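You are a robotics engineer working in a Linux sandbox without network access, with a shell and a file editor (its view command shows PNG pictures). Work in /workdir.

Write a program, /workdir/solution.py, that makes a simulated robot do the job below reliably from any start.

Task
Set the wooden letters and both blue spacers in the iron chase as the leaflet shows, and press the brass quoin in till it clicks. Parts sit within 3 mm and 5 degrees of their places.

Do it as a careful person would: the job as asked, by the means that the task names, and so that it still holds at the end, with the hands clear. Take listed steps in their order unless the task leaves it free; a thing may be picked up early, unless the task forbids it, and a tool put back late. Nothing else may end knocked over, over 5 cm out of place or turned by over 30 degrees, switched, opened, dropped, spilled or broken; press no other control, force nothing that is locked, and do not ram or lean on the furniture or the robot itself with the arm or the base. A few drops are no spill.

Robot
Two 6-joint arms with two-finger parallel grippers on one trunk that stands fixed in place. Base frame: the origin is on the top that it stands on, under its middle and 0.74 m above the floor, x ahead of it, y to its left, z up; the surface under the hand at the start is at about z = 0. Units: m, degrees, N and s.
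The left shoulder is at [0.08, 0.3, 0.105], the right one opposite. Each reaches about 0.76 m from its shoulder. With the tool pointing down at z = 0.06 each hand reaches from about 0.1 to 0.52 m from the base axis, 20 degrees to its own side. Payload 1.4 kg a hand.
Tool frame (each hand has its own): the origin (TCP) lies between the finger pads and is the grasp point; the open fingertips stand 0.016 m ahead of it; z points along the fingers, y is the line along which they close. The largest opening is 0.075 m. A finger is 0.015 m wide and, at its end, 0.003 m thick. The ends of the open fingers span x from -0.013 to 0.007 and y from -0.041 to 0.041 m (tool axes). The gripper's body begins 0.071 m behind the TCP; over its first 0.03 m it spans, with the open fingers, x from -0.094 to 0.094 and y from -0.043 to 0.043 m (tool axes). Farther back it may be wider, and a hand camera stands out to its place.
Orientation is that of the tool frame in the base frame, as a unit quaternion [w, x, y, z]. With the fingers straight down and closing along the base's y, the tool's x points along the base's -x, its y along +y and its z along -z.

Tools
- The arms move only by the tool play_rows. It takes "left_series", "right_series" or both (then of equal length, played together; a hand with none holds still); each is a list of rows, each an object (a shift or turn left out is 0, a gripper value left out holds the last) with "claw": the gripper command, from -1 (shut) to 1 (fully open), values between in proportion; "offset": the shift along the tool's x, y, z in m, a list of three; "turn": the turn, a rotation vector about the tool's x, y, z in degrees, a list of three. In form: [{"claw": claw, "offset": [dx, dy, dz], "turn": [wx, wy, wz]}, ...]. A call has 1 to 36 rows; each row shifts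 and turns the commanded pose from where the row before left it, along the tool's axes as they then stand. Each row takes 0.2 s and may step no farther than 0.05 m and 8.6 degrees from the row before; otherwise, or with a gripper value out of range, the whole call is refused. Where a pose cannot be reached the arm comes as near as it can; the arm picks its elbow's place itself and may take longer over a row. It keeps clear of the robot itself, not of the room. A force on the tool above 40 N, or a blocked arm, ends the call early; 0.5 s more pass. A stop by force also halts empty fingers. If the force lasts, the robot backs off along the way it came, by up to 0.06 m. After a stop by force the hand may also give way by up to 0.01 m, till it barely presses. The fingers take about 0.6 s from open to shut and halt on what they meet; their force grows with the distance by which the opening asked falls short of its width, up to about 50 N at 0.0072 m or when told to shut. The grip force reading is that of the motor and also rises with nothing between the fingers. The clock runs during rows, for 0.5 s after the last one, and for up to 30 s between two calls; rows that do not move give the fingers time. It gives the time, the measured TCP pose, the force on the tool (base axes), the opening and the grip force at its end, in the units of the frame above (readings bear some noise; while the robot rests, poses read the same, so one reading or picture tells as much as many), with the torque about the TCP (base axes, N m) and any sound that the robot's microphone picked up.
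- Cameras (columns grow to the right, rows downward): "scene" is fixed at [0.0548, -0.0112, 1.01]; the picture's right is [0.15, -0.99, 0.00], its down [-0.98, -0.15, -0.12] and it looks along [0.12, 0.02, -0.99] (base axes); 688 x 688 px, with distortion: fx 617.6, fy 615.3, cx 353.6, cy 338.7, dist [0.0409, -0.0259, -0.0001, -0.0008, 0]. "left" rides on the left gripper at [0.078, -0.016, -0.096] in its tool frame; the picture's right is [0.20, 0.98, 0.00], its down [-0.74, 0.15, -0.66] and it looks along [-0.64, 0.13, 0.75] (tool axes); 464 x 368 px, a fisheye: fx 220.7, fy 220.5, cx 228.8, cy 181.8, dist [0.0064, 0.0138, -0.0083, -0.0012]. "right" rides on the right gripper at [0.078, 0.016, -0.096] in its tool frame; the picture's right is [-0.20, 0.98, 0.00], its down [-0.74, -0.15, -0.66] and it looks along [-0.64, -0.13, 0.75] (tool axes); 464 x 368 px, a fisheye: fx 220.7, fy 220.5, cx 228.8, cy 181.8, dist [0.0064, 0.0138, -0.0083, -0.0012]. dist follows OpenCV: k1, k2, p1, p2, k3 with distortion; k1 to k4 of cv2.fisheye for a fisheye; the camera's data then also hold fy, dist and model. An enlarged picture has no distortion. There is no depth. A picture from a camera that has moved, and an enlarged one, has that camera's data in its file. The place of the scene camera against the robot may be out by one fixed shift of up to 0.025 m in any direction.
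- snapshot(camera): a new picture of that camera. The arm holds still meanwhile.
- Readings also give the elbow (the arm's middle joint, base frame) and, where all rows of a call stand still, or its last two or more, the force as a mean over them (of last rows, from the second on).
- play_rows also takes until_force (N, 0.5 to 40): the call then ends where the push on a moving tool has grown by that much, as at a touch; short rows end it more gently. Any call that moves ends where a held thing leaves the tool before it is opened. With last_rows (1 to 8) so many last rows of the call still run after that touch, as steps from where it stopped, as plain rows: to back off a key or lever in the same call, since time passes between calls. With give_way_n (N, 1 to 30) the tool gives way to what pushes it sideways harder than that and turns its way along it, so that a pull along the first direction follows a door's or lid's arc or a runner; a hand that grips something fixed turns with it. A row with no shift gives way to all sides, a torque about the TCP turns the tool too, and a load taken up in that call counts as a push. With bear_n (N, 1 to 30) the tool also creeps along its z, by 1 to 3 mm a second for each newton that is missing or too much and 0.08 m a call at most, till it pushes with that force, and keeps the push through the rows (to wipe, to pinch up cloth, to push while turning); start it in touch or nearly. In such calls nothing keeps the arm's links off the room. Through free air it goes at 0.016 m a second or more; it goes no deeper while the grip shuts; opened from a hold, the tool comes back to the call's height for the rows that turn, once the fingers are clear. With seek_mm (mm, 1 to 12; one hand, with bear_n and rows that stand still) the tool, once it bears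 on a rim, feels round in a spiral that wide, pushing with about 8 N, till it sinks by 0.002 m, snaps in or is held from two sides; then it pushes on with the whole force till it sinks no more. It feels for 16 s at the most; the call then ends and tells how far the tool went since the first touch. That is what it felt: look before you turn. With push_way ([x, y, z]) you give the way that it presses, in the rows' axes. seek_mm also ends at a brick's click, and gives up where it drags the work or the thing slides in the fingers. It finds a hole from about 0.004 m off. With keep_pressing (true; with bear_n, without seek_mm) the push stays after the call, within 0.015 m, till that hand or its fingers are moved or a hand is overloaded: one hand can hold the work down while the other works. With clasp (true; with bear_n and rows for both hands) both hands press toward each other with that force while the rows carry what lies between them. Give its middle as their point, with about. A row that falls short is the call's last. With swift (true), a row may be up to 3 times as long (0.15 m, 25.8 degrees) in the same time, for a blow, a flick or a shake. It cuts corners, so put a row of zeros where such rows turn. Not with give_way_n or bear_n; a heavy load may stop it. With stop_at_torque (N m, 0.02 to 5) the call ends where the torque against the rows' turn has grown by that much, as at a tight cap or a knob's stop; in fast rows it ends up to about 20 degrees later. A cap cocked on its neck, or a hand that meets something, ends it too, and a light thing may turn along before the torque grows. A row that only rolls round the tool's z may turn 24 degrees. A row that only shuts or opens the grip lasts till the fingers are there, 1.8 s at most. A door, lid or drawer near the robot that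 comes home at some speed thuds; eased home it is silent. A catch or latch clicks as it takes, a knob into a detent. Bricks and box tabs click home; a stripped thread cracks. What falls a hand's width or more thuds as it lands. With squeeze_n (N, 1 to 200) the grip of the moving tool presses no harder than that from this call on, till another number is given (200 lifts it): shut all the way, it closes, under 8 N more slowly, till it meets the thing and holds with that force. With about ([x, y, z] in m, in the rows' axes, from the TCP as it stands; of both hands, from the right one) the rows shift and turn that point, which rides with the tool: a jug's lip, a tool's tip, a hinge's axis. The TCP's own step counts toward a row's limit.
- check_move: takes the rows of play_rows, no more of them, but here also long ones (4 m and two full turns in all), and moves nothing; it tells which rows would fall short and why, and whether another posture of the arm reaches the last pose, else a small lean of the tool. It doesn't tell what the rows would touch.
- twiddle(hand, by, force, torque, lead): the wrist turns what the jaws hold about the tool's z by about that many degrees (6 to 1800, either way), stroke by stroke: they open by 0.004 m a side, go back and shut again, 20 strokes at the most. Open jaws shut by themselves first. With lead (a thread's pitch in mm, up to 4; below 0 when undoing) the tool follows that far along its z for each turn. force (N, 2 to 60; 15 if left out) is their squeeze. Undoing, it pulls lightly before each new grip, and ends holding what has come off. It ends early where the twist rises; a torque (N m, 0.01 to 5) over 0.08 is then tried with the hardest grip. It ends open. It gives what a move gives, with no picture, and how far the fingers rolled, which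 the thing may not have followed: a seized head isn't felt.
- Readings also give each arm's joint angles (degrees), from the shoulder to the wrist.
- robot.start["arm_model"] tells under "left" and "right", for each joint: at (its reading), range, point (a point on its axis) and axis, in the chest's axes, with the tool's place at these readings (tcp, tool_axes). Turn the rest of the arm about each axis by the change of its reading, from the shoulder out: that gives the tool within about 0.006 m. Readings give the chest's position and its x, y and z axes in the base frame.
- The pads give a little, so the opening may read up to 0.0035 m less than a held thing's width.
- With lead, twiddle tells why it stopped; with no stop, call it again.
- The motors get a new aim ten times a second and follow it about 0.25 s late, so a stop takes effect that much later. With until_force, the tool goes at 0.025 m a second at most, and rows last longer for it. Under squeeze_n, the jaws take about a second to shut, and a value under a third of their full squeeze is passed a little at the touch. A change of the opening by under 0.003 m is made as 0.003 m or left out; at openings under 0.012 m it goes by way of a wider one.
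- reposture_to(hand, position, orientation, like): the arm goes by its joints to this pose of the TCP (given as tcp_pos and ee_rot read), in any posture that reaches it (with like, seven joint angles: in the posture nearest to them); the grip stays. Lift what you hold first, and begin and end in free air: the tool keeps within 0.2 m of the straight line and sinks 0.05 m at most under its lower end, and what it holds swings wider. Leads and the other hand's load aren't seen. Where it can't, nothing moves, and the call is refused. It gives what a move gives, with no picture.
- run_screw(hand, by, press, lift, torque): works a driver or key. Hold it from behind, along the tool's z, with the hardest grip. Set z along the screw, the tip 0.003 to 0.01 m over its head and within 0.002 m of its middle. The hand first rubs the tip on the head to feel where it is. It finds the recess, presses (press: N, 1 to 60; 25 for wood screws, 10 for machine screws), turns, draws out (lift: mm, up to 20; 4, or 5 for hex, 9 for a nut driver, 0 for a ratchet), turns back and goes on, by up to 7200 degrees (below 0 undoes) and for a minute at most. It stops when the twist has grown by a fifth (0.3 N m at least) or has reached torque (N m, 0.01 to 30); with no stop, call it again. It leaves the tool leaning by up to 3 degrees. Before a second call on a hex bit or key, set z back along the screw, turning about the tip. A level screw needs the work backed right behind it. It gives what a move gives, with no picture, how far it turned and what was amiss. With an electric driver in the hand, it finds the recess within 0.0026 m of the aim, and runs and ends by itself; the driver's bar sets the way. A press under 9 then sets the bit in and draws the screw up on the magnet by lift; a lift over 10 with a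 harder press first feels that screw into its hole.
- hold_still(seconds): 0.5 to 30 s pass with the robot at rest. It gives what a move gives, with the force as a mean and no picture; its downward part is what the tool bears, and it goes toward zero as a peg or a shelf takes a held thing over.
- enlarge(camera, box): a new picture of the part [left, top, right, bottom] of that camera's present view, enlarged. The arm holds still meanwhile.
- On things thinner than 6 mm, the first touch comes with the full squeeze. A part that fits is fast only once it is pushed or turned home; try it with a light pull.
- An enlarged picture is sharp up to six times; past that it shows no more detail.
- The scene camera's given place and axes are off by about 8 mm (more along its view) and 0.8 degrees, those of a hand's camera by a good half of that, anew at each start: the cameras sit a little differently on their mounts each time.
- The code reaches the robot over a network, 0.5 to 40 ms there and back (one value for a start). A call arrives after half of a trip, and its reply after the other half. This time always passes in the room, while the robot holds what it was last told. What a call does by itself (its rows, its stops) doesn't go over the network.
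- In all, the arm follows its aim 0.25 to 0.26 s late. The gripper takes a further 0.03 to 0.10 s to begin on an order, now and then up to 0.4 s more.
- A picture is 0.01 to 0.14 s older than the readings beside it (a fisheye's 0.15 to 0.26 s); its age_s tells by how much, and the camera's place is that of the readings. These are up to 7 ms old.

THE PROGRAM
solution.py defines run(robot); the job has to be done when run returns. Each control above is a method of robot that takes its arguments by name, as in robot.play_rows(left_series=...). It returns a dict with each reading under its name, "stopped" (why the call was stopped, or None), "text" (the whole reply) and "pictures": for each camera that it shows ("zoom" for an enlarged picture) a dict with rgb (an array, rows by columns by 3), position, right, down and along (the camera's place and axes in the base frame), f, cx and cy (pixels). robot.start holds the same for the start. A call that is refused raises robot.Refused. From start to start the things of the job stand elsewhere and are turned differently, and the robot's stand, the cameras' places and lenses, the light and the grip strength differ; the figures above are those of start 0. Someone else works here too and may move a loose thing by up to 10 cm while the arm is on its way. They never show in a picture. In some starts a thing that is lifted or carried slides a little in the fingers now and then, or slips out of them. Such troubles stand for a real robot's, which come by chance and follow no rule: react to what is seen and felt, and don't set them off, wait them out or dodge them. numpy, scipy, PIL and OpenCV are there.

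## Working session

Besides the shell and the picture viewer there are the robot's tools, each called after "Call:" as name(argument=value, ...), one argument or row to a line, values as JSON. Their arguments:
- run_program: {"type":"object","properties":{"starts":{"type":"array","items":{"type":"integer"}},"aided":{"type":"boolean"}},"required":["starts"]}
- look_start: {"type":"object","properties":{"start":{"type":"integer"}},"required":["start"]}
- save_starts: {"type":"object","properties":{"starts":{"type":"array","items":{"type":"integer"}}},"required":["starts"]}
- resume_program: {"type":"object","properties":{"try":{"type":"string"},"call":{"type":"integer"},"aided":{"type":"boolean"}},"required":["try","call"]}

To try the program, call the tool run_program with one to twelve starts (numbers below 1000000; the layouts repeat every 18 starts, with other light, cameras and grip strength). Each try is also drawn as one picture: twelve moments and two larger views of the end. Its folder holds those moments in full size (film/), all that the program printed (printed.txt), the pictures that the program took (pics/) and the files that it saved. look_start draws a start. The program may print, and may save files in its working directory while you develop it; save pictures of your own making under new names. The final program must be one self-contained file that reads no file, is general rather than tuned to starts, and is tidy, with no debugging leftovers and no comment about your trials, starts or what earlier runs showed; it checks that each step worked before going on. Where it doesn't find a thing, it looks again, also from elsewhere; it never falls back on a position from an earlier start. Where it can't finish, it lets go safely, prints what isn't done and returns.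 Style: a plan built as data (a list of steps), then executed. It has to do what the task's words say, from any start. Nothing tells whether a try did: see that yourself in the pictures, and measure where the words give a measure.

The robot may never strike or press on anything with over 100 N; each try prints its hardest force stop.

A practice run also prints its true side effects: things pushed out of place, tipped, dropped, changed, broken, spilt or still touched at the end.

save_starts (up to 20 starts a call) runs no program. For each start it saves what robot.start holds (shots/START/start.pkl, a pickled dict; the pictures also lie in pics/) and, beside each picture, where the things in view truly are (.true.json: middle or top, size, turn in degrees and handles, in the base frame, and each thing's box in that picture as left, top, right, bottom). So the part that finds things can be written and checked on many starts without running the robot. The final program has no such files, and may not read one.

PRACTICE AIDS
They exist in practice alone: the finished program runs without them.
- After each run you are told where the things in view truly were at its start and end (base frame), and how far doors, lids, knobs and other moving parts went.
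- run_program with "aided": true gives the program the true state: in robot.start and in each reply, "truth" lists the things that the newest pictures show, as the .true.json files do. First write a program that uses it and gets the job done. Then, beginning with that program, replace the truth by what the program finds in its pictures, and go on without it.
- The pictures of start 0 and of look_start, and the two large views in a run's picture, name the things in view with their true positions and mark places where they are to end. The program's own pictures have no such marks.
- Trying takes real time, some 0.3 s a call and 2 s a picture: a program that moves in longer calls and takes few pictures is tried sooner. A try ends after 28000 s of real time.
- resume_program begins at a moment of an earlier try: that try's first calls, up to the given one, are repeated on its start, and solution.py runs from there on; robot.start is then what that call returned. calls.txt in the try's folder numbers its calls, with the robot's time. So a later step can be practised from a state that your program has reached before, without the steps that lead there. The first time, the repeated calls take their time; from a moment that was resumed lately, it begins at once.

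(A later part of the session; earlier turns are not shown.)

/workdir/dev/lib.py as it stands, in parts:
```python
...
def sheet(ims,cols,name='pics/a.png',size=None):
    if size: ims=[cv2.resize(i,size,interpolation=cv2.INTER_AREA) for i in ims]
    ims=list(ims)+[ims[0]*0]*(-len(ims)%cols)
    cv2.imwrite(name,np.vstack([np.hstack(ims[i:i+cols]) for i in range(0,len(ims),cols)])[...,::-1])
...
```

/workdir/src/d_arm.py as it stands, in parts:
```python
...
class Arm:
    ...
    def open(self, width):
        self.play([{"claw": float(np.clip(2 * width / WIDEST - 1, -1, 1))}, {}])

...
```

```bash
cd /workdir && cat src/e_bench.py src/f_plan.py
```

```text
# ------------------------------------------------------------------ the map of the bench

CELL = 2 * MM
GRID = np.mgrid[-0.02:0.62:CELL, -0.54:0.54:CELL].transpose(1, 2, 0)
CLUTTER_HEIGHT = 0.038
ON_TABLE = np.array([2 * MM, 2 * MM, 0, 0, 0, 4 * DEG])    # the doubt about a part that stands on the table


def disc(diameter):
    cells = int(diameter / CELL) | 1
    return cv2.getStructuringElement(cv2.MORPH_ELLIPSE, (cells, cells))


def grown(mask, by):
    return cv2.dilate(mask.astype(np.uint8), disc(2 * by)) > 0


class TopView:
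    """A picture drawn anew as seen from straight above, with what is not bare table in it."""

    def __init__(self, view, camera):
        self.view, self.camera = view, camera
        points = apply(inv(camera), np.c_[GRID.reshape(-1, 2), np.full(GRID[..., 0].size, BODY / 2)])
        uv = view.project(points).reshape(GRID.shape)
        self.seen = view.covers(points).reshape(GRID.shape[:2])
        middle = self.seen & (np.abs(GRID - (0.25, 0)) < (0.2, 0.25)).all(2)
        cues, rgb = sample(view.cues, uv), sample(view.rgb, uv) + np.float32(1)
        self.cues = cues - np.median(cues[middle], 0)
        self.bright = rgb.max(2) / np.median(rgb.max(2)[middle])
        self.warm = self.seen & ((self.cues[..., WARM] > 0.14) | (self.cues[..., RED] > 0.12))
        self.blue = self.seen & (self.cues[..., WARM] < -0.6)
        lines = cv2.morphologyEx(self.bright, cv2.MORPH_BLACKHAT, disc(10 * MM)) > 0.15
        self.cluttered = self.seen & (lines | self.warm | (self.cues[..., WARM] < -0.14) | (self.bright < 0.62))

    def outline(self, corners):
        """The cells that a convex thing covers."""
        eye, mask = self.camera[:3, 3], np.zeros(self.seen.shape, np.uint8)
        points = eye + (corners - eye) * (BODY / 2 - eye[2]) / (corners - eye)[:, 2:]
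        cells = np.round((points[:, :2] - GRID[0, 0]) / CELL)[:, ::-1].astype(np.int32)
        return cv2.fillConvexPoly(mask, cv2.convexHull(cells), 1) > 0

    def blobs(self, explained):
        """Patches in the colours of the parts, nearest first, each with the kinds it may be."""
        found = []
        for mask, kinds in (self.blue, ["spacer"]), (self.warm, ["quoin", *GLYPHS]):
            mask = cv2.morphologyEx((mask & ~explained).astype(np.uint8), cv2.MORPH_CLOSE, disc(10 * MM))
            count, labels = cv2.connectedComponents(cv2.morphologyEx(mask, cv2.MORPH_OPEN, disc(6 * MM)))
            found += [(labels == i, kinds) for i in range(1, count)]
        found = [blob for blob in found if 140e-6 < blob[0].sum() * CELL ** 2 < 5000e-6]
        return sorted(found, key=lambda blob: GRID[blob[0]][:, 0].mean())

    def dark_bar(self):
        """The pose of the patch that is most like the chase: long, dark and with light table round it."""
        dark = np.float32(np.clip(4 * (0.95 - self.bright), 0, 1) * self.seen)
        offsets, best = np.mgrid[-0.15:0.151:CELL, -0.15:0.151:CELL].transpose(1, 2, 0), (-1.0, None)
        for yaw in np.arange(-180, 0, 5) * DEG:
            beyond = (np.abs(offsets @ flat(0, 0, yaw)[:2, :2]) - CHASE_HALF).max(2)
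            inside, ring = beyond < 0, (beyond > 2 * MM) & (beyond < 20 * MM)
            score = cv2.filter2D(dark, -1, inside / inside.sum() - ring / ring.sum())
            if score.max() > best[0]:
                best = score.max(), flat(*GRID.reshape(-1, 2)[score.argmax()], yaw)
        return best[1]


def identify(view, camera, cells, kinds):
    """The parts that a patch of table may be, best first."""
    centre = cells.mean(0)
    radius = np.clip(np.ptp(cells, axis=0).max() / 2 - 16 * MM, 4.5 * MM, 30 * MM)
    tried = sorted((sweep(view, camera, kind, np.eye(4), centre, radius) for kind in kinds), key=lambda t: -t[0])
    parts = [fit_part(view, camera, part, ON_TABLE) for _, part in tried[:3] if part]
    return sorted(parts, key=lambda part: -part.match)


class Bench:
    """What stands where. The map's frame is the base frame as the scene camera sees it."""

    def __init__(self, robot):
        self.robot = robot
        self.lift = 0.0         # how much higher the scene camera is than it says
        self.chase = None
        self.row = {}           # the parts that stand in the chase, by their place in the row
        self.loose = []
        self.top = None

    @property
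    def things(self):
        return [self.chase, *self.row.values(), *self.loose]

    def zoom(self, points):
        """An enlarged scene picture round the points, and its camera."""
        view, camera = self.top.view, self.top.camera
        uv = view.project(apply(inv(camera), points))
        half = int(max(np.ptp(uv, axis=0).max() / 2 + 8, view.size.min() / 12 + 1))
        u, v = np.clip((uv.min(0) + uv.max(0)) / 2, half, view.size - half).astype(int).tolist()
        view = View(self.robot.enlarge(camera="scene", box=[u - half, v - half, u + half, v + half])["pictures"]["zoom"])
        return view, raised(view.given, self.lift)

    def overview(self):
        view = View(self.robot.snapshot(camera="scene")["pictures"]["scene"])
        self.top = TopView(view, raised(view.given, self.lift))

    def find_chase(self):
        """Its known size also tells how high the scene camera is. Its front rail bears a label."""
        self.overview()
        guess = self.top.dark_bar()
        view, camera = self.zoom(apply(guess, np.c_[rectangle(0.15, 0.04), np.zeros(4)]))
        chase = fit_part(view, camera, Part("chase", guess), [6 * MM, 6 * MM, 15 * MM, 0, 0, 3 * DEG])
        if chase.match < 0.5:
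            raise Trouble("the chase was not found")
        label = np.mgrid[-0.015:0.015:0.5 * MM, 0.022:0.027:0.5 * MM, RIM:1].reshape(3, -1).T
        back, front = (sample(view.cues, view.project(apply(inv(camera) @ chase.pose, label * (1, side, 1))))[:, LIGHT]
                       for side in (1, -1))
        self.lift -= chase.pose[2, 3]
        self.chase = Part("chase", flat(*chase.pose[:2, 3], yaw_of(chase.pose) + np.pi * (back.std() > 2 * front.std())))
        self.top = None

    def lacks(self, kind):
        return sum(part.kind == kind for part in self.things) < ROW.count(kind)

    def survey(self):
        """Looks the table over. Only what has changed since the last time is looked at closely."""
        before = self.top
        self.overview()
        top = self.top
        changed = top.seen
        if before:
            changed = np.abs(cv2.GaussianBlur(top.cues - before.cues, (0, 0), 1)[..., RED:]).max(2) > 0.08
        self.loose = [part for part in self.loose if not (changed & top.outline(part.corners)).any()]
        self.check_row()
        zooms = []
        for mask, kinds in top.blobs(self.explained(2 * MM)):
            if (mask & changed).any() and any(map(self.lacks, kinds)):
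                points = np.c_[GRID[mask].mean(0) + rectangle(0.035, 0.035), np.zeros(4)]
                close = [(view, camera) for view, camera in zooms if view.covers(apply(inv(camera), points)).all()]
                zooms += [] if close else [self.zoom(points)]
                self.enter(identify(*(close or zooms)[-1], GRID[mask], kinds))
        self.map_clutter()

    def check_row(self):
        """Measures the parts in the chase anew, and strikes off those that are not there."""
        if self.row:
            view, camera = self.zoom(np.vstack([part.corners for part in self.row.values()]))
            for index, part in list(self.row.items()):
                others = sum((t.shape for t in (self.chase, *self.row.values()) if t is not part), NOTHING)
                self.row[index] = fit_part(view, camera, part, ON_TABLE, others.solids)
                x, y = (inv(self.chase.pose) @ self.row[index].pose)[:2, 3]
                if self.row[index].match < 0.4 or abs(y) > 1.5 * MM:
                    del self.row[index]

    def along(self, part):
        """Where along the chase a part stands."""
        return (inv(self.chase.pose) @ part.pose)[0, 3]

    def room(self, index):
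        """From where to where the chase is free for that place in the row."""
        before = [self.along(p) + WIDTHS[p.kind] / 2 for i, p in self.row.items() if i < index]
        after = [self.along(p) - WIDTHS[p.kind] / 2 for i, p in self.row.items() if i > index]
        return max(before, default=-WELL_HALF[0]), min(after, default=WELL_HALF[0])

    def seat(self, x, turn=0.0):
        return self.chase.pose @ flat(x, 0, turn, FLOOR)

    def map_clutter(self):
        """Notes how far each cell is from things that are no part of the job, and where the leaflets stand."""
        chase = self.top.outline(self.chase.shape.edges.at)
        clutter = self.top.cluttered & ~self.explained(10 * MM) & ~grown(chase, 12 * MM)
        self.free = cv2.distanceTransform(np.uint8(~clutter), cv2.DIST_L2, 5) * CELL
        far = clutter & (GRID[..., 0] > 0.4)
        _, labels, boxes, _ = cv2.connectedComponentsWithStats(np.uint8(grown(far, 4 * MM)))
        leaflets = far & (boxes[:, 2:4].max(1) * CELL > 0.1)[labels]
        self.foot = cv2.erode(np.where(leaflets, GRID[..., 0], 1).min(0), np.ones(15)).ravel()

    def leeway(self, points):
        """How far the points stay from clutter and from the leaflets, which lean back by 30 degrees."""
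        i, j = np.clip(np.round((points[:, :2] - GRID[0, 0]) / CELL), 0, np.subtract(self.free.shape, 1)).astype(int).T
        clutter = np.maximum(self.free[i, j] - 2 * MM, points[:, 2] - CLUTTER_HEIGHT)
        return min(clutter.min(), (self.foot[j] + 0.58 * points[:, 2] - points[:, 0]).min() * 0.87)

    def enter(self, candidates):
        for part in candidates:
            if part.match > 0.5 and self.lacks(part.kind):
                self.loose.append(part)
                return

    def explained(self, margin):
        mask = np.zeros(self.top.seen.shape, bool)
        for part in self.things[1:]:
            mask |= self.top.outline(part.corners)
        return grown(mask, margin)


# ------------------------------------------------------------------ choosing grips

DOWN = pose(turn=np.diag([-1.0, 1.0, -1.0]))
PAD = np.array([-3 * MM, 0, TIP - 8.5 * MM])        # this point of the fingers meets the middle of a part's top
TIP_CORNERS = np.array([[x, 0, TIP] for x in FINGER_CUTS[0, :2]])
ROBOT_SOLIDS = (box((-0.045, -0.045, 0), (0.045, 0.045, 0.05)).solids
                + box((-0.03, -0.03, 0), (0.03, 0.03, 1), (LIGHT, 0), 1).solids)


def finger_points():
    cuts = [[np.interp(-z, -FINGER_CUTS[:, 4], column) for column in FINGER_CUTS.T]
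            for z in TIP - np.r_[0:40:3, 55, 70] * MM]
    return np.array([(x, y, z) for x0, x1, y0, y1, z in cuts for y in (y0, y1)
                     for x in np.linspace(x0, x1, 2 + int((x1 - x0) / (4 * MM)))])


FINGER_POINTS = finger_points()
BODY_POINTS = np.array([(x, y, z) for x0, x1, half, z in [(-0.094, 0.01, 0.05, -0.071), (0.01, 0.094, 0.03, -0.08),
                                                          (-0.115, 0.04, 0.04, -0.17)]
                        for x in np.linspace(x0, x1, 5) for y in (-half, 0, half)])


def gripper_points(opening):
    finger = FINGER_POINTS + (0, opening / 2, 0)
    return np.vstack([finger, finger * (1, -1, 1), BODY_POINTS])


def distance(points, solids):
    return min(((points @ solid[:, :3].T - solid[:, 3]).max(1).min() for solid in solids), default=1.0)


def short_of(value, wanted):
    """A cost that is 0 where there is as much as wanted, and 1 where there is nothing."""
    return max(1 - value / wanted, 0) ** 2


@dataclass
class Grip:
    tool: np.ndarray        # the tool's pose in the part's frame
    width: float            # of the part between the fingers
    opening: float
    cost: float


def top_grips(part, axes):
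    """Grips from above that close along one of these axes of the part, plainest first."""
    grips, corners = [], part.corners
    top = min(corners[:, 2].max(), (part.pose[2, 3] + BODY) if part.pose[2, 2] > 0.9 else 1)
    for axis, sign, lean, shift, shallow, spare in product(
            axes, (1, -1), (0, 12, -12, 24, -24), (0, 4, -4), (0, 3), (6, 3)):
        across = sign * part.pose[:3, axis]
        if abs(across[2]) < 0.3:
            tool = flat(*part.middle[:2], np.arctan2(-across[0], across[1]), top) @ pose((shift * MM, 0, 0)) @ DOWN
            tool = tool @ pose(turn=(0, lean * DEG, 0)) @ pose(-PAD)
            depth = top - apply(tool, TIP_CORNERS)[:, 2].min()
            tool = raised(tool, depth - (8.5 - shallow) * MM)
            width = np.ptp(corners @ across)
            cost = (lean / 16) ** 2 + abs(shift) * 0.2 + shallow * 0.6 + (6 - spare) * 0.2
            grips.append(Grip(inv(part.pose) @ tool, width, width + 2 * spare * MM, cost))
    return sorted(grips, key=lambda grip: grip.cost)


@dataclass
class Move:
    """One arm takes a part with a grip and sets it down at the goal."""
    cost: float
    arm: Arm = None
    part: Part = None
    grip: Grip = None
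    goal: np.ndarray = None


class Planner:
    def __init__(self, bench, arms):
        self.bench, self.arms = bench, arms
        self.failed = []        # (arm, tool pose) of grips that came to nothing

    def strain(self, arm, tool, opening, part):
        """What it costs to have the hand there: infinite where it can't be, small where it has room."""
        q, reached = arm.solve(tool)
        if not reached:
            return np.inf
        points = apply(tool, gripper_points(opening))
        near = [t for t in self.bench.things[1:] if t is not part and norm(t.pose[:3, 3] - tool[:3, 3]) < 0.1]
        solids = [solid_moved(s, t.pose) for t in (self.bench.chase, *near) for s in SHAPES[t.kind].solids]
        room = min(distance(points, solids), points[:, 2].min())
        own = distance(apply(inv(nudge(arm.errors[:6])), points),
                       ROBOT_SOLIDS + [solid for other in self.arms for solid in other.base_solids])
        if min(room, own) < 0.3 * MM:
            return np.inf
        tried = sum(a is arm and norm(gap(T, tool) * [1, 1, 1, 0.05, 0.05, 0.05]) < 0.02 for a, T in self.failed)
        return (4 * short_of(room, 4 * MM) + 6 * short_of(own, 0.025) + 2 * tried
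                + 3 * min(short_of(self.bench.leeway(points), 10 * MM), 4)
                + 3 * short_of(min(q - arm.low), 6 * DEG) + 3 * short_of(min(arm.high - q), 6 * DEG)
                + short_of(norm(tool[:2, 3] - arm.points[0, :2]) - 0.1, 0.12) * 4)

    def best_move(self, part, grips, goals, worst=np.inf):
        """The cheapest move to one of the goals, given as (cost, pose) with the cheapest first."""
        best = Move(worst)
        for grip, arm in product(grips, self.arms):
            if not goals or grip.cost + goals[0][0] >= best.cost:
                break
            cost = grip.cost + self.strain(arm, part.pose @ grip.tool, grip.opening, part)
            for extra, goal in goals:
                if cost + extra >= best.cost:
                    break
                total = cost + extra + self.strain(arm, goal @ grip.tool, grip.opening, part)
                if total < best.cost:
                    best = Move(total, arm, part, grip, goal)
        return best

    def seats(self, index):
        """The poses in which a part may go into its place in the row."""
        (low, high), kind = self.bench.room(index), ROW[index]
        x = min(low + WIDTHS[kind] / 2 + 5 * MM, (low + high) / 2)
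        return [self.bench.seat(x, turn) for turn in ([0] if kind in ONE_WAY else [0, np.pi])]

    def spots(self, part, count=14):
        """Free places on the table, as (cost, x, y): roomy, near the part and well apart."""
        bench = self.bench
        taken = bench.top.outline(bench.chase.shape.edges.at) | ~bench.top.seen
        for other in bench.loose:
            taken |= bench.top.outline(other.corners) & (other is not part)
        room = np.minimum(bench.free, cv2.distanceTransform(np.uint8(~taken), cv2.DIST_L2, 5) * CELL)
        reach = np.max([norm(GRID - arm.points[0, :2], axis=2) for arm in self.arms], 0)
        cost = (3 * np.maximum(1 - room / 0.06, 0) + 2 * norm(GRID - part.middle[:2], axis=2)
                + 10 * np.maximum(reach - 0.42, 0))
        cost[(room < 0.03) | (GRID[..., 0] < 0.08) | (GRID[..., 0] > 0.42)] = np.inf
        spots = []
        while len(spots) < count and np.isfinite(cost.min()):
            xy = GRID.reshape(-1, 2)[cost.argmin()]
            spots.append((cost.min(), *xy))
            cost[norm(GRID - xy, axis=2) < 0.04] = np.inf
        return spots

    def stopovers(self, part, seats):
        """Poses on the table from which a plain grip takes the part to its seat, as (cost, pose)."""
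        plain = top_grips(Part(part.kind, np.eye(4)), [1])[:2]
        ways = [(min(self.strain(arm, raised(seat, 3 * MM) @ grip.tool, grip.opening, part) for seat in seats),
                 arm, grip) for arm, grip in product(self.arms, plain)]
        found = []
        for (extra, x, y), yaw in product(self.spots(part), np.arange(0, 360, 30) * DEG):
            T = flat(x, y, yaw)
            cost = min((cost + self.strain(arm, T @ grip.tool, grip.opening, part)
                        for cost, arm, grip in ways if cost < np.inf), default=np.inf)
            if cost < np.inf:
                found.append((extra + 2 * cost, T))
        return sorted(found, key=lambda goal: goal[0])

    def next_move(self, index):
        """Straight into the chase if an arm can do that well, or else to a stopover on the table.
        Also tells which of the two it is."""
        seats = self.seats(index)
        parts = [part for part in self.bench.loose if part.kind == ROW[index]]
        direct = min((self.best_move(part, top_grips(part, [1]), [(0, raised(seat, 3 * MM)) for seat in seats])
                      for part in parts), key=lambda move: move.cost)
        best = Move(direct.cost - 2)
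        for part in parts if direct.cost > 2 else []:
            move = self.best_move(part, top_grips(part, [0, 1]), self.stopovers(part, seats), best.cost)
            best = move if move.arm else best
        if not (best.arm or direct.arm):
            raise Trouble(f"no grip was found on the {ROW[index]}")
        return (best, False) if best.arm else (direct, True)
```

```bash
cd /workdir && cat src/g_job.py dev/z_debug.py dev/lib.py
```

```text
# ------------------------------------------------------------------ the job

CRUISE = 0.073          # height of the TCP on the way
SLOW = 0.012            # metres a row, near things
ASIDE = READY + [20 * DEG, 0, 0, 0, 0, 0]


def within(miss, shift, turn):
    return norm(miss[:2]) < shift and abs(miss[2]) < 1.5 * MM and norm(miss[3:]) < turn


class Compositor:
    def __init__(self, robot):
        self.robot = robot
        self.arms = [Arm(robot, side) for side in ("left", "right")]
        self.bench = Bench(robot)
        self.planner = Planner(self.bench, self.arms)
        self.ready = False
        self.locked = False

    def rise(self, arm):
        if arm.tool[2, 3] < CRUISE - 5 * MM:
            arm.go(raised(arm.tool, CRUISE - arm.tool[2, 3]), 0.02)

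    def travel(self, arm, goal):
        """Goes over everything on the table to above the goal."""
        self.rise(arm)
        if arm.parked:
            arm.glide(ASIDE)
        arm.go(raised(goal, max(CRUISE - goal[2, 3], 0)))

    def park(self, arm):
        if not arm.parked:
            self.rise(arm)
            arm.glide(np.r_[min(arm.links[0], ASIDE[0]), READY[1:]])
            arm.glide(PARKED)

    def get_ready(self):
        for arm in self.arms:
            if not arm.calibrate():
                raise Trouble("fingers")
            self.park(arm)
        self.bench.find_chase()
        self.bench.survey()
        for arm, sign in zip(self.arms, (1, -1)):
            arm.glide(READY)
            x, y = self.bench.chase.pose[:2, 3]
            for dx, dy, yaw in (-0.02, 0.05, -70), (-0.07, 0.02, 0), (0.04, 0.1, -110):
                arm.go(flat(x + dx, np.clip(sign * y + dy, 0, 0.2) * sign, sign * yaw * DEG, 0.1) @ DOWN)
                arm.look(self.bench.things)
            self.park(arm)
        self.ready = True

    def see(self, arm, part):
        """Measures the hand and a part that stands on the bench against each other."""
        view, _ = arm.look(self.bench.things)
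        solids = [solid_moved(solid, arm.tool) for solid in arm.own_solids()]
        solids += [solid for t in self.bench.things if t is not part for solid in t.shape.solids]
        seen = fit_part(view, arm.camera, part, ON_TABLE, solids)
        if seen.match < 0.4:
            self.bench.loose.remove(part)
            raise Trouble(f"the {part.kind} is not where it was")
        part.pose = seen.pose

    def see_held(self, arm):
        """Measures where the hand is and how the part sits in its fingers."""
        view, _ = arm.look(self.bench.things)
        fingers = [solid_moved(solid, np.eye(4), 0.5 * MM) for solid in gripper_shape(arm.opening).solids]
        fingers += [solid_moved(solid, inv(arm.tool)) for t in self.bench.things for solid in t.shape.solids]
        for doubt in 1, 4:
            seen = fit_part(view, arm.mount, arm.held, np.r_[[1 * MM] * 3, [1.5 * DEG] * 3] * doubt, fingers)
            if seen.match > 0.5:
                break
        arm.held = seen
        if seen.match < 0.3:
            raise Trouble(f"the {seen.kind} has slipped in the fingers")
        return arm.tool @ seen.pose

    def take(self, move):
        arm, part, grip = move.arm, move.part, move.grip
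        arm.open(grip.opening)
        self.travel(arm, part.pose @ grip.tool)
        self.see(arm, part)
        for height in 16 * MM, 0:
            for _ in range(3):
                arm.go(raised(part.pose @ grip.tool, height), SLOW)
                self.see(arm, part)
                if within(gap(arm.tool, raised(part.pose @ grip.tool, height)), (2.5 if height else 1.5) * MM, 2 * DEG):
                    break
        arm.open(0)
        self.bench.loose.remove(part)
        if not -4.5 * MM < arm.opening - grip.width < 2 * MM:
            arm.open(grip.opening)
            raise Trouble(f"the fingers did not close on the {part.kind}")
        arm.held = Part(part.kind, inv(arm.tool) @ part.pose)
        arm.held.pose[1, 3] -= arm.held.middle[1]
        self.rise(arm)
        self.see_held(arm)

    def carry(self, arm, goal, pace=SLOW):
        return arm.go(goal @ inv(arm.held.pose), pace)

    def release(self, arm, opening):
        part = Part(arm.held.kind, arm.tool @ arm.held.pose)
        arm.held = None
        arm.open(opening)
        self.rise(arm)
        return part

    def put_down(self, move):
        arm = move.arm
        self.travel(arm, move.goal @ inv(arm.held.pose))
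        self.see_held(arm)
        self.carry(arm, raised(move.goal, 6 * MM))
        self.see_held(arm)
        self.carry(arm, raised(move.goal, -0.5 * MM))
        self.release(arm, move.grip.opening)

    def set_in(self, move, index):
        arm, bench = move.arm, self.bench
        seat = min(self.planner.seats(index), key=lambda T: norm(gap(T, move.goal)))
        hover = raised(seat, RIM - FLOOR + 3 * MM)
        low, high = bench.room(index)
        tight = high - low < WIDTHS[ROW[index]] + 6 * MM
        first = pose(bench.chase.pose[:3, 0] * 4 * MM * tight) @ hover
        self.travel(arm, first @ inv(arm.held.pose))
        self.see_held(arm)
        self.carry(arm, raised(first, 14 * MM))
        self.see_held(arm)
        if tight:
            self.carry(arm, first)
            self.see_held(arm)
        for attempt in range(3):
            for _ in range(5):
                self.carry(arm, hover)
                miss = gap(inv(seat) @ self.see_held(arm), inv(seat) @ hover)
                if within(miss * [1 if tight else 0.3, 1, 0.7, 1, 1, 1], 0.7 * MM, 1.5 * DEG):
                    break
            self.carry(arm, raised(seat, 0.5 * MM), 0.006)
            if self.see_held(arm)[2, 3] < RIM - 3 * MM:
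                break
        else:
            raise Trouble(f"the {ROW[index]} did not go into the chase")
        packed = -WELL_HALF[0] + sum(WIDTHS[kind] for kind in ROW[:index]) + WIDTHS[ROW[index]] / 2
        if not tight:
            self.carry(arm, pose(bench.chase.pose[:3, 0] * (packed - 4 * MM - bench.along(Part("", seat)))) @ raised(seat, 0.5 * MM), 0.004)
            self.see_held(arm)
            arm.go(arm.tool)
        else:
            for depth in 4, 8, 12, 16:
                self.carry(arm, raised(seat, -depth * MM), 0.004)
                self.see_held(arm)
            self.carry(arm, seat)
        part = self.release(arm, move.grip.opening)
        bench.row[index] = Part(part.kind, bench.seat(bench.along(part), yaw_of(inv(bench.chase.pose) @ seat)))

    def fill(self, index):
        move, direct = self.planner.next_move(index)
        self.take(move)
        if direct:
            self.set_in(move, index)
        else:
            self.put_down(move)

    def stand_back(self):
        """Sets down what is still held, takes the hands away and looks the bench over."""
        for arm in self.arms:
            if arm.held:
                arm.open(0)
                if arm.opening > 8 * MM:
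                    part = Part(arm.held.kind, arm.tool @ arm.held.pose)
                    _, x, y = self.planner.spots(part)[0]
                    goal = flat(x, y, yaw_of(part.pose))
                    self.travel(arm, goal @ inv(arm.held.pose))
                    self.carry(arm, goal)
                self.release(arm, arm.opening + 12 * MM)
            self.park(arm)
        if self.bench.chase:
            self.bench.survey()


@dataclass
class Step:
    name: str
    act: callable
    done: callable
    tries: int = 6


def run(robot):
    job = Compositor(robot)
    plan = [Step("find the chase and the parts", job.get_ready, lambda: job.ready, 3)]
    plan += [Step(f"set the {kind} in place {index + 1}", partial(job.fill, index), partial(job.bench.row.get, index))
             for index, kind in enumerate(ROW)]
    while (to_do := [step for step in plan if not step.done()]) and to_do[0].tries:
        to_do[0].tries -= 1
        for act in to_do[0].act, job.stand_back:
            try:
                act()
            except (Trouble, robot.Refused) as trouble:
                print(f"{to_do[0].name}: {trouble}")
    print("Not done: " + ", ".join(step.name for step in to_do) if to_do else "Done.")


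# ---- development hooks
import time, pickle, traceback
np.set_printoptions(precision=2,suppress=True,linewidth=200)
U6=np.r_[[1000]*3,[1/DEG]*3];DBG=dict(n=0,pic=0,t=0,last=None,truth=None,job=None,shift=np.zeros(3))
REC=dict(glides=[],looks=[],zooms=[],held=[],calls=[])
def _kind(name): return 'spacer' if 'spacer' in name else 'quoin' if 'quoin' in name else name[7].upper() if 'letter' in name else None
def say(*a): print(f"[{DBG['n']:3d} {DBG['t']:5.1f} p{DBG['pic']}]",*a,file=LOG,flush=True)
LOG=open("dbg.txt","w")
class Spy:
    def __init__(s,r): s._r=r;s.start=r.start;s.Refused=r.Refused
    def __getattr__(s,name):
        def call(**k):
            try:r=getattr(s._r,name)(**k)
            except s.Refused as e:
                say('REFUSED',name,e);raise
            DBG['n']+=1;DBG['t']=r.get('time_s',DBG['t']);DBG['last']=r
            if name in('snapshot','enlarge'):
                DBG['pic']+=1
                if 'truth' in r:DBG['truth']=r['truth']
            else:REC['calls'].append((DBG['n'],name,{a:b for a,b in r.items() if a not in('pictures','text','truth')}))
            odd=[l for l in r['text'].split('\n') if not l.startswith(('time_s','left_','right_','chest','left joints','right joints'))]
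            if name not in('snapshot','enlarge') and (odd or r['stopped']):say('NOTE',name,r['stopped'],odd,{k:v for k,v in r.items() if not k.startswith(('time_s','left_','right_','chest','text','pictures','stopped','truth'))})
            return r
        return call
def wrapm(cls,name,after=None,before=None):
    old=getattr(cls,name)
    def new(s,*a,**k):
        b=before(s,*a,**k) if before else None
        r=old(s,*a,**k)
        if after:after(s,r,b,*a,**k)
        return r
    setattr(cls,name,new)
def _truths():
    t=DBG['truth'];t=t['things'] if isinstance(t,dict) else t
    return [x for x in t or [] if _kind(x['name'])]
def _true(p):
    c=[x for x in _truths() if _kind(x['name'])==p.kind]
    if not c:return ''
    x=min(c,key=lambda x:norm(p.middle-DBG['shift']-x['centre']))
    return f"TRUE err {(p.middle-DBG['shift']-x['centre'])*1000} yaw {wrap(2*(yaw_of(p.pose)-x['yaw']*DEG))/2/DEG:.1f} tilt {x['tilt']}"
def _meta(v):return {k:x for k,x in v.picture.items() if k!='rgb'}
def _pl(ps):return [(p.kind,p.pose.copy()) for p in ps]
def _loc(s,r,b,view,things,*a,**k):
    say('  locate',s.side[0],round(r,2),gap(b[0],s.tool)*U6)
    REC['looks'].append(dict(n=DBG['n'],pic=DBG['pic'],meta=_meta(view),side=s.side,mount=s.mount,tool=s.tool,tool0=b[0],errors0=b[1],cov0=b[2],links=s.links,opening=s.opening,held=s.held and _pl([s.held])[0],things=_pl(things),truth=_truths(),match=r,shift=DBG['shift']))
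wrapm(Arm,'locate',_loc,lambda s,*a,**k:(s.tool,s.errors,s.cov))
wrapm(Arm,'glide',lambda s,r,b,q,*a,**k:REC['glides'].append(dict(n=DBG['n'],side=s.side,q=q,links0=b[0],motors0=b[1],aim0=b[2],aim=s.aim,motors=s.motors,F=r[s.side+'_contact_force'],M=r[s.side+'_moment'],pace=a,read=s.read)),lambda s,*a,**k:(s.links,s.motors,s.aim))
wrapm(Arm,'go',lambda s,r,b,g,*a,**k:say('  go',s.side[0],g[:3,3]*1000,'miss',gap(g,s.tool)*U6,'F',r[s.side+'_contact_force']))
wrapm(Arm,'open',lambda s,r,b,w:say('  open',round(w*1000,1),s.opening*1000,DBG['last'][s.side+'_grip_force']))
def _held(s,r,b,arm,*a,**k):
    r=arm.tool@arm.held.pose;T=inv(s.bench.chase.pose)@r;say('  held',arm.held.kind,round(arm.held.match,2),'slid',gap(b,arm.held.pose)*U6,'in chase',T[:3,3]*1000,rotvec(T@flat(0,0,-np.pi*round(yaw_of(T)/np.pi)))/DEG,_true(Part(arm.held.kind,r)))
wrapm(Compositor,'see_held',_held,lambda s,arm,*a,**k:arm.held.pose)
wrapm(Compositor,'see',lambda s,r,b,arm,p,*a,**k:say('  see',p.kind,gap(b,p.pose)*U6),lambda s,arm,p,*a,**k:p.pose)
def _move(s,r,b,i):
    m=r[0];say('PLAN',i,ROW[i],'direct' if r[1] else 'stopover',m.arm.side,'cost',round(m.cost,2),round(m.grip.cost,2),'w',round(m.grip.width*1000),'from',m.part.pose[:3,3]*1000,round(yaw_of(m.part.pose)/DEG),'to',m.goal[:3,3]*1000,round(yaw_of(m.goal)/DEG),'t',round(time.time()-b,1))
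wrapm(Planner,'next_move',_move,lambda s,i:time.time())
wrapm(Bench,'zoom',lambda s,r,b,*a:REC['zooms'].append(dict(n=DBG['n'],pic=DBG['pic'],meta=_meta(r[0]),camera=r[1],things=_pl(s.things) if s.chase else [],truth=_truths())))
wrapm(Bench,'overview',lambda s,r,b,*a:(DBG.update(all=_truths()),REC['zooms'].append(dict(n=DBG['n'],pic=DBG['pic'],meta=_meta(s.top.view),camera=s.top.camera,things=_pl(s.things) if s.chase else [],truth=_truths(),overview=True))))
def _survey(s,r,b,*a,**k):
    say('SURVEY loose',[(p.kind,round(float(p.match),2)) for p in s.loose]);say('  row',[(p.kind,round(float(p.match),2),*((inv(s.chase.pose)@p.pose)[:2,3]*1000-[-108.9+1000*(sum(WIDTHS[k] for k in ROW[:i])+WIDTHS[p.kind]/2),0]).round(1).tolist()) for i,p in s.row.items()])
    T=DBG.get('all')
    if T and not DBG['shift'].any():
        d=[p.middle-x['centre'] for p in s.loose for x in T if _kind(x['name'])==p.kind and norm(p.middle-x['centre'])<0.05 and norm(p.middle-s.chase.pose[:3,3])<0.2]
        DBG['shift']=np.r_[np.median(d,0)[:2],0];say('shift',DBG['shift']*1000,'chase',s.chase.pose[:3,3]*1000,yaw_of(s.chase.pose)/DEG)
    if T:
        odd=[(x['name'],x['centre'],x['yaw'],x['tilt']) for x in T if x['tilt'] or not any(p.kind==_kind(x['name']) and norm(p.middle-DBG['shift']-x['centre'])<0.008 for p in s.things[1:])]
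        if odd:say('  UNSEEN',odd)
wrapm(Bench,'survey',_survey)
_Trouble_init=Trouble.__init__
def _ti(s,*a): _Trouble_init(s,*a);say('TROUBLE',*a)
Trouble.__init__=_ti
_run=run
def run(robot):
    t=time.time()
    try:_run(Spy(robot))
    except Exception:print(traceback.format_exc());say(traceback.format_exc())
    say('END',round(time.time()-t),round(time.process_time()))
    pickle.dump(REC,open('rec.pkl','wb'))
import glob,pickle,time,sys
for f in sorted(glob.glob('/workdir/src/[a-y]_*.py')): exec(compile(open(f).read(),f,'exec'))
np.set_printoptions(precision=2,suppress=True,linewidth=170)
def draw(view,edges,T,match=None,scale=2,im=None):
    if im is None: im=cv2.resize(view.rgb,None,fx=scale,fy=scale,interpolation=cv2.INTER_CUBIC)
    if len(edges)==0: return im
    uv=(view.project(apply(T,edges.at))+0.5)*scale-0.5
    for i,p in enumerate(uv):
        col=(0,255,255) if match is None else (0,255,0) if match[i]>0.5 else (255,0,255)
        if np.abs(p).max()<1e4: cv2.circle(im,(int(p[0]*8),int(p[1]*8)),8,col,-1,cv2.LINE_AA,3)
    return im
def sheet(ims,cols,name='pics/a.png',size=None):
    if size: ims=[cv2.resize(i,size,interpolation=cv2.INTER_AREA) for i in ims]
    ims=list(ims)+[ims[0]*0]*(-len(ims)%cols)
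    cv2.imwrite(name,np.vstack([np.hstack(ims[i:i+cols]) for i in range(0,len(ims),cols)])[...,::-1])
def kind_of(name): return 'spacer' if 'spacer' in name else 'quoin' if 'quoin' in name else name[7].upper() if 'letter' in name else None
def rpose(r,h):
    q=r[h+'_ee_rot']; return pose(r[h+'_tcp_pos'],Rotation.from_quat([*q[1:],q[0]]).as_matrix())
def plot(x,y,title='',xr=None,yr=None,c=None,size=(250,200),hl=()):
    im=np.full((size[1],size[0],3),255,np.uint8);x=np.asarray(x);y=np.asarray(y)
    xr=xr or (x.min(),x.max());yr=yr or (y.min(),y.max())
    P=lambda a,b:(int((a-xr[0])/(xr[1]-xr[0]+1e-9)*(size[0]-1)),int((yr[1]-b)/(yr[1]-yr[0]+1e-9)*(size[1]-1)))
    cv2.line(im,P(0,yr[0]),P(0,yr[1]),(180,)*3);cv2.line(im,P(xr[0],0),P(xr[1],0),(180,)*3)
    for h in hl:cv2.line(im,P(xr[0],h),P(xr[1],h),(255,170,170))
    for i,(a,b) in enumerate(zip(x,y)):
        t=0 if c is None else (c[i]-min(c))/(np.ptp(c)+1e-9);cv2.circle(im,P(a,b),2,(int(255*t),60,int(255*(1-t))),-1)
    cv2.putText(im,title,(3,12),0,0.4,(0,0,0));cv2.rectangle(im,(0,0),size,(0,0,0));return im
def load(run):
    rec=pickle.load(open(f'/workdir/runs/{run}/rec.pkl','rb'))
    rec['files']=[None]+[f for f in sorted(glob.glob(f'/workdir/runs/{run}/pics/*.png')) if '/000_' not in f]
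    return rec
def view_of(rec,e): return View(dict(e['meta'],rgb=cv2.imread(rec['files'][e['pic']])[...,::-1]))
def overlay(rec,pic,scale=3,crop=True):
    e=[l for l in rec['looks'] if l['pic']==pic][0];v=view_of(rec,e);cam=e['tool']@e['mount']
    sh=sum((Part(*t).shape for t in e['things']),NOTHING)+gripper_shape(e['opening']).moved(e['tool'])
    if e['held']:sh+=Part(e['held'][0],e['tool']@e['held'][1]).shape
    im=draw(v,sh.edges[in_sight(v,sh.edges,cam,sh.solids)],inv(cam),scale=scale)
    im=im[70*scale:250*scale,130*scale:330*scale].copy() if crop else im
    cv2.putText(im,str(pic),(5,20),0,0.7,(255,255,0),2);return im
```

```bash
cd /workdir && ls runs runs/012_start1 runs/012_start1/pics runs/012_start2/pics && cat runs/012_start1/dbg.txt | tail -20 && cat runs/012_start1/printed.txt | tail; cat runs/012_start1/calls.txt | head -30; ls shots/1 shots/1/pics
```

```text
runs:
002_start1
003_start1
004_start0
005_start0
005_start3
006_start0
006_start3
007_start3
008_start3
009_start13
009_start15
009_start6
010_start0
010_start14
010_start4
011_start0
012_start0
012_start1
012_start2
012_start3
013_start3
014_start3
015_start0
015_start3

runs/012_start1:
calls.txt
dbg.txt
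film
film.png
pics
printed.txt
rec.pkl
solution.py

runs/012_start1/pics:
000_left.json
000_left.png
000_right.json
000_right.png
000_scene.json
000_scene.png
001_zoom.json
001_zoom.png
006_zoom.json
006_zoom.png
011_scene.json
011_scene.png
012_zoom.json
012_zoom.png
013_zoom.json
013_zoom.png
014_zoom.json
014_zoom.png
015_scene.json
015_scene.png
016_zoom.json
016_zoom.png
017_zoom.json
017_zoom.png
018_zoom.json
018_zoom.png
019_scene.json
019_scene.png
020_zoom.json
020_zoom.png

runs/012_start2/pics:
000_left.json
000_left.png
000_right.json
000_right.png
000_scene.json
000_scene.png
001_zoom.json
001_zoom.png
006_zoom.json
006_zoom.png
011_scene.json
011_scene.png
012_zoom.json
012_zoom.png
013_zoom.json
013_zoom.png
014_zoom.json
014_zoom.png
015_scene.json
015_scene.png
016_zoom.json
016_zoom.png
017_zoom.json
017_zoom.png
018_zoom.json
018_zoom.png
019_scene.json
019_scene.png
020_zoom.json
020_zoom.png
[ 10  12.0 p4] TROUBLE the chase was not found
[ 14  12.0 p8] TROUBLE the chase was not found
[ 18  12.0 p12] TROUBLE the chase was not found
[ 18  12.0 p12] END 13 3
find the chase and the parts: the chase was not found
find the chase and the parts: the chase was not found
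find the chase and the parts: the chase was not found
Not done: find the chase and the parts, set the spacer in place 1, set the E in place 2, set the L in place 3, set the I in place 4, set the G in place 5, set the A in place 6, set the R in place 7, set the F in place 8, set the spacer in place 9, set the quoin in place 10
1 0.1 s enlarge
2 1.0 s reposture_to
3 2.7 s play_rows
4 6.1 s play_rows
5 6.1 s enlarge
6 6.9 s reposture_to
7 8.7 s play_rows
8 12.0 s play_rows
9 12.0 s snapshot
10 12.4 s enlarge
11 12.6 s enlarge
12 12.7 s enlarge
13 12.8 s snapshot
14 13.2 s enlarge
15 13.4 s enlarge
16 13.5 s enlarge
17 13.6 s snapshot
18 13.9 s enlarge
shots/1:
pics
start.pkl

shots/1/pics:
000_left.json
000_left.png
000_left.true.json
000_right.json
000_right.png
000_right.true.json
000_scene.json
000_scene.png
000_scene.true.json
```

View /workdir/start0/pics/000_scene.png

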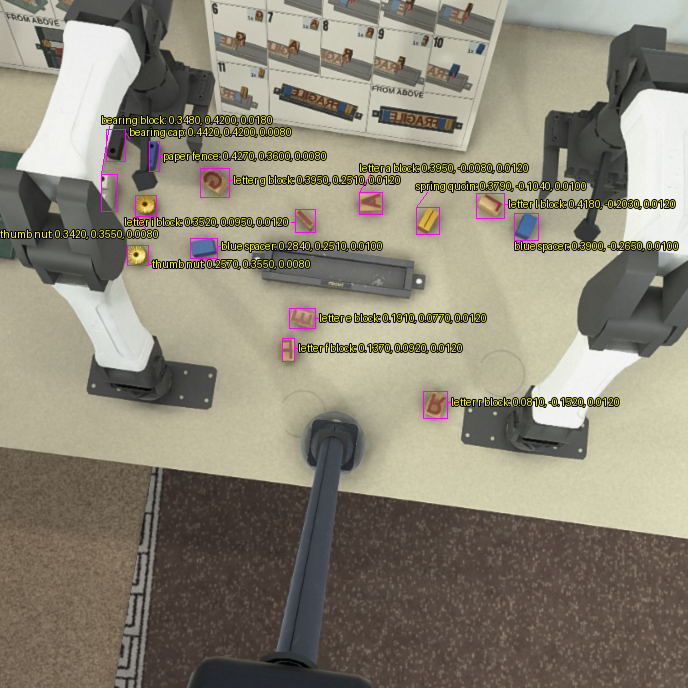

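```bash
cd /workdir && cat > dev/t19.py <<'E'
exec(open('dev/lib.py').read())
ims=[]
for s in (1,2):
    for f in ('011_scene','012_zoom'):
        ims.append(cv2.imread(f'runs/012_start{s}/pics/{f}.png')[...,::-1])
sheet(ims,2,size=(600,600))
E
python3 dev/t19.py
```

```text
(no output)
```

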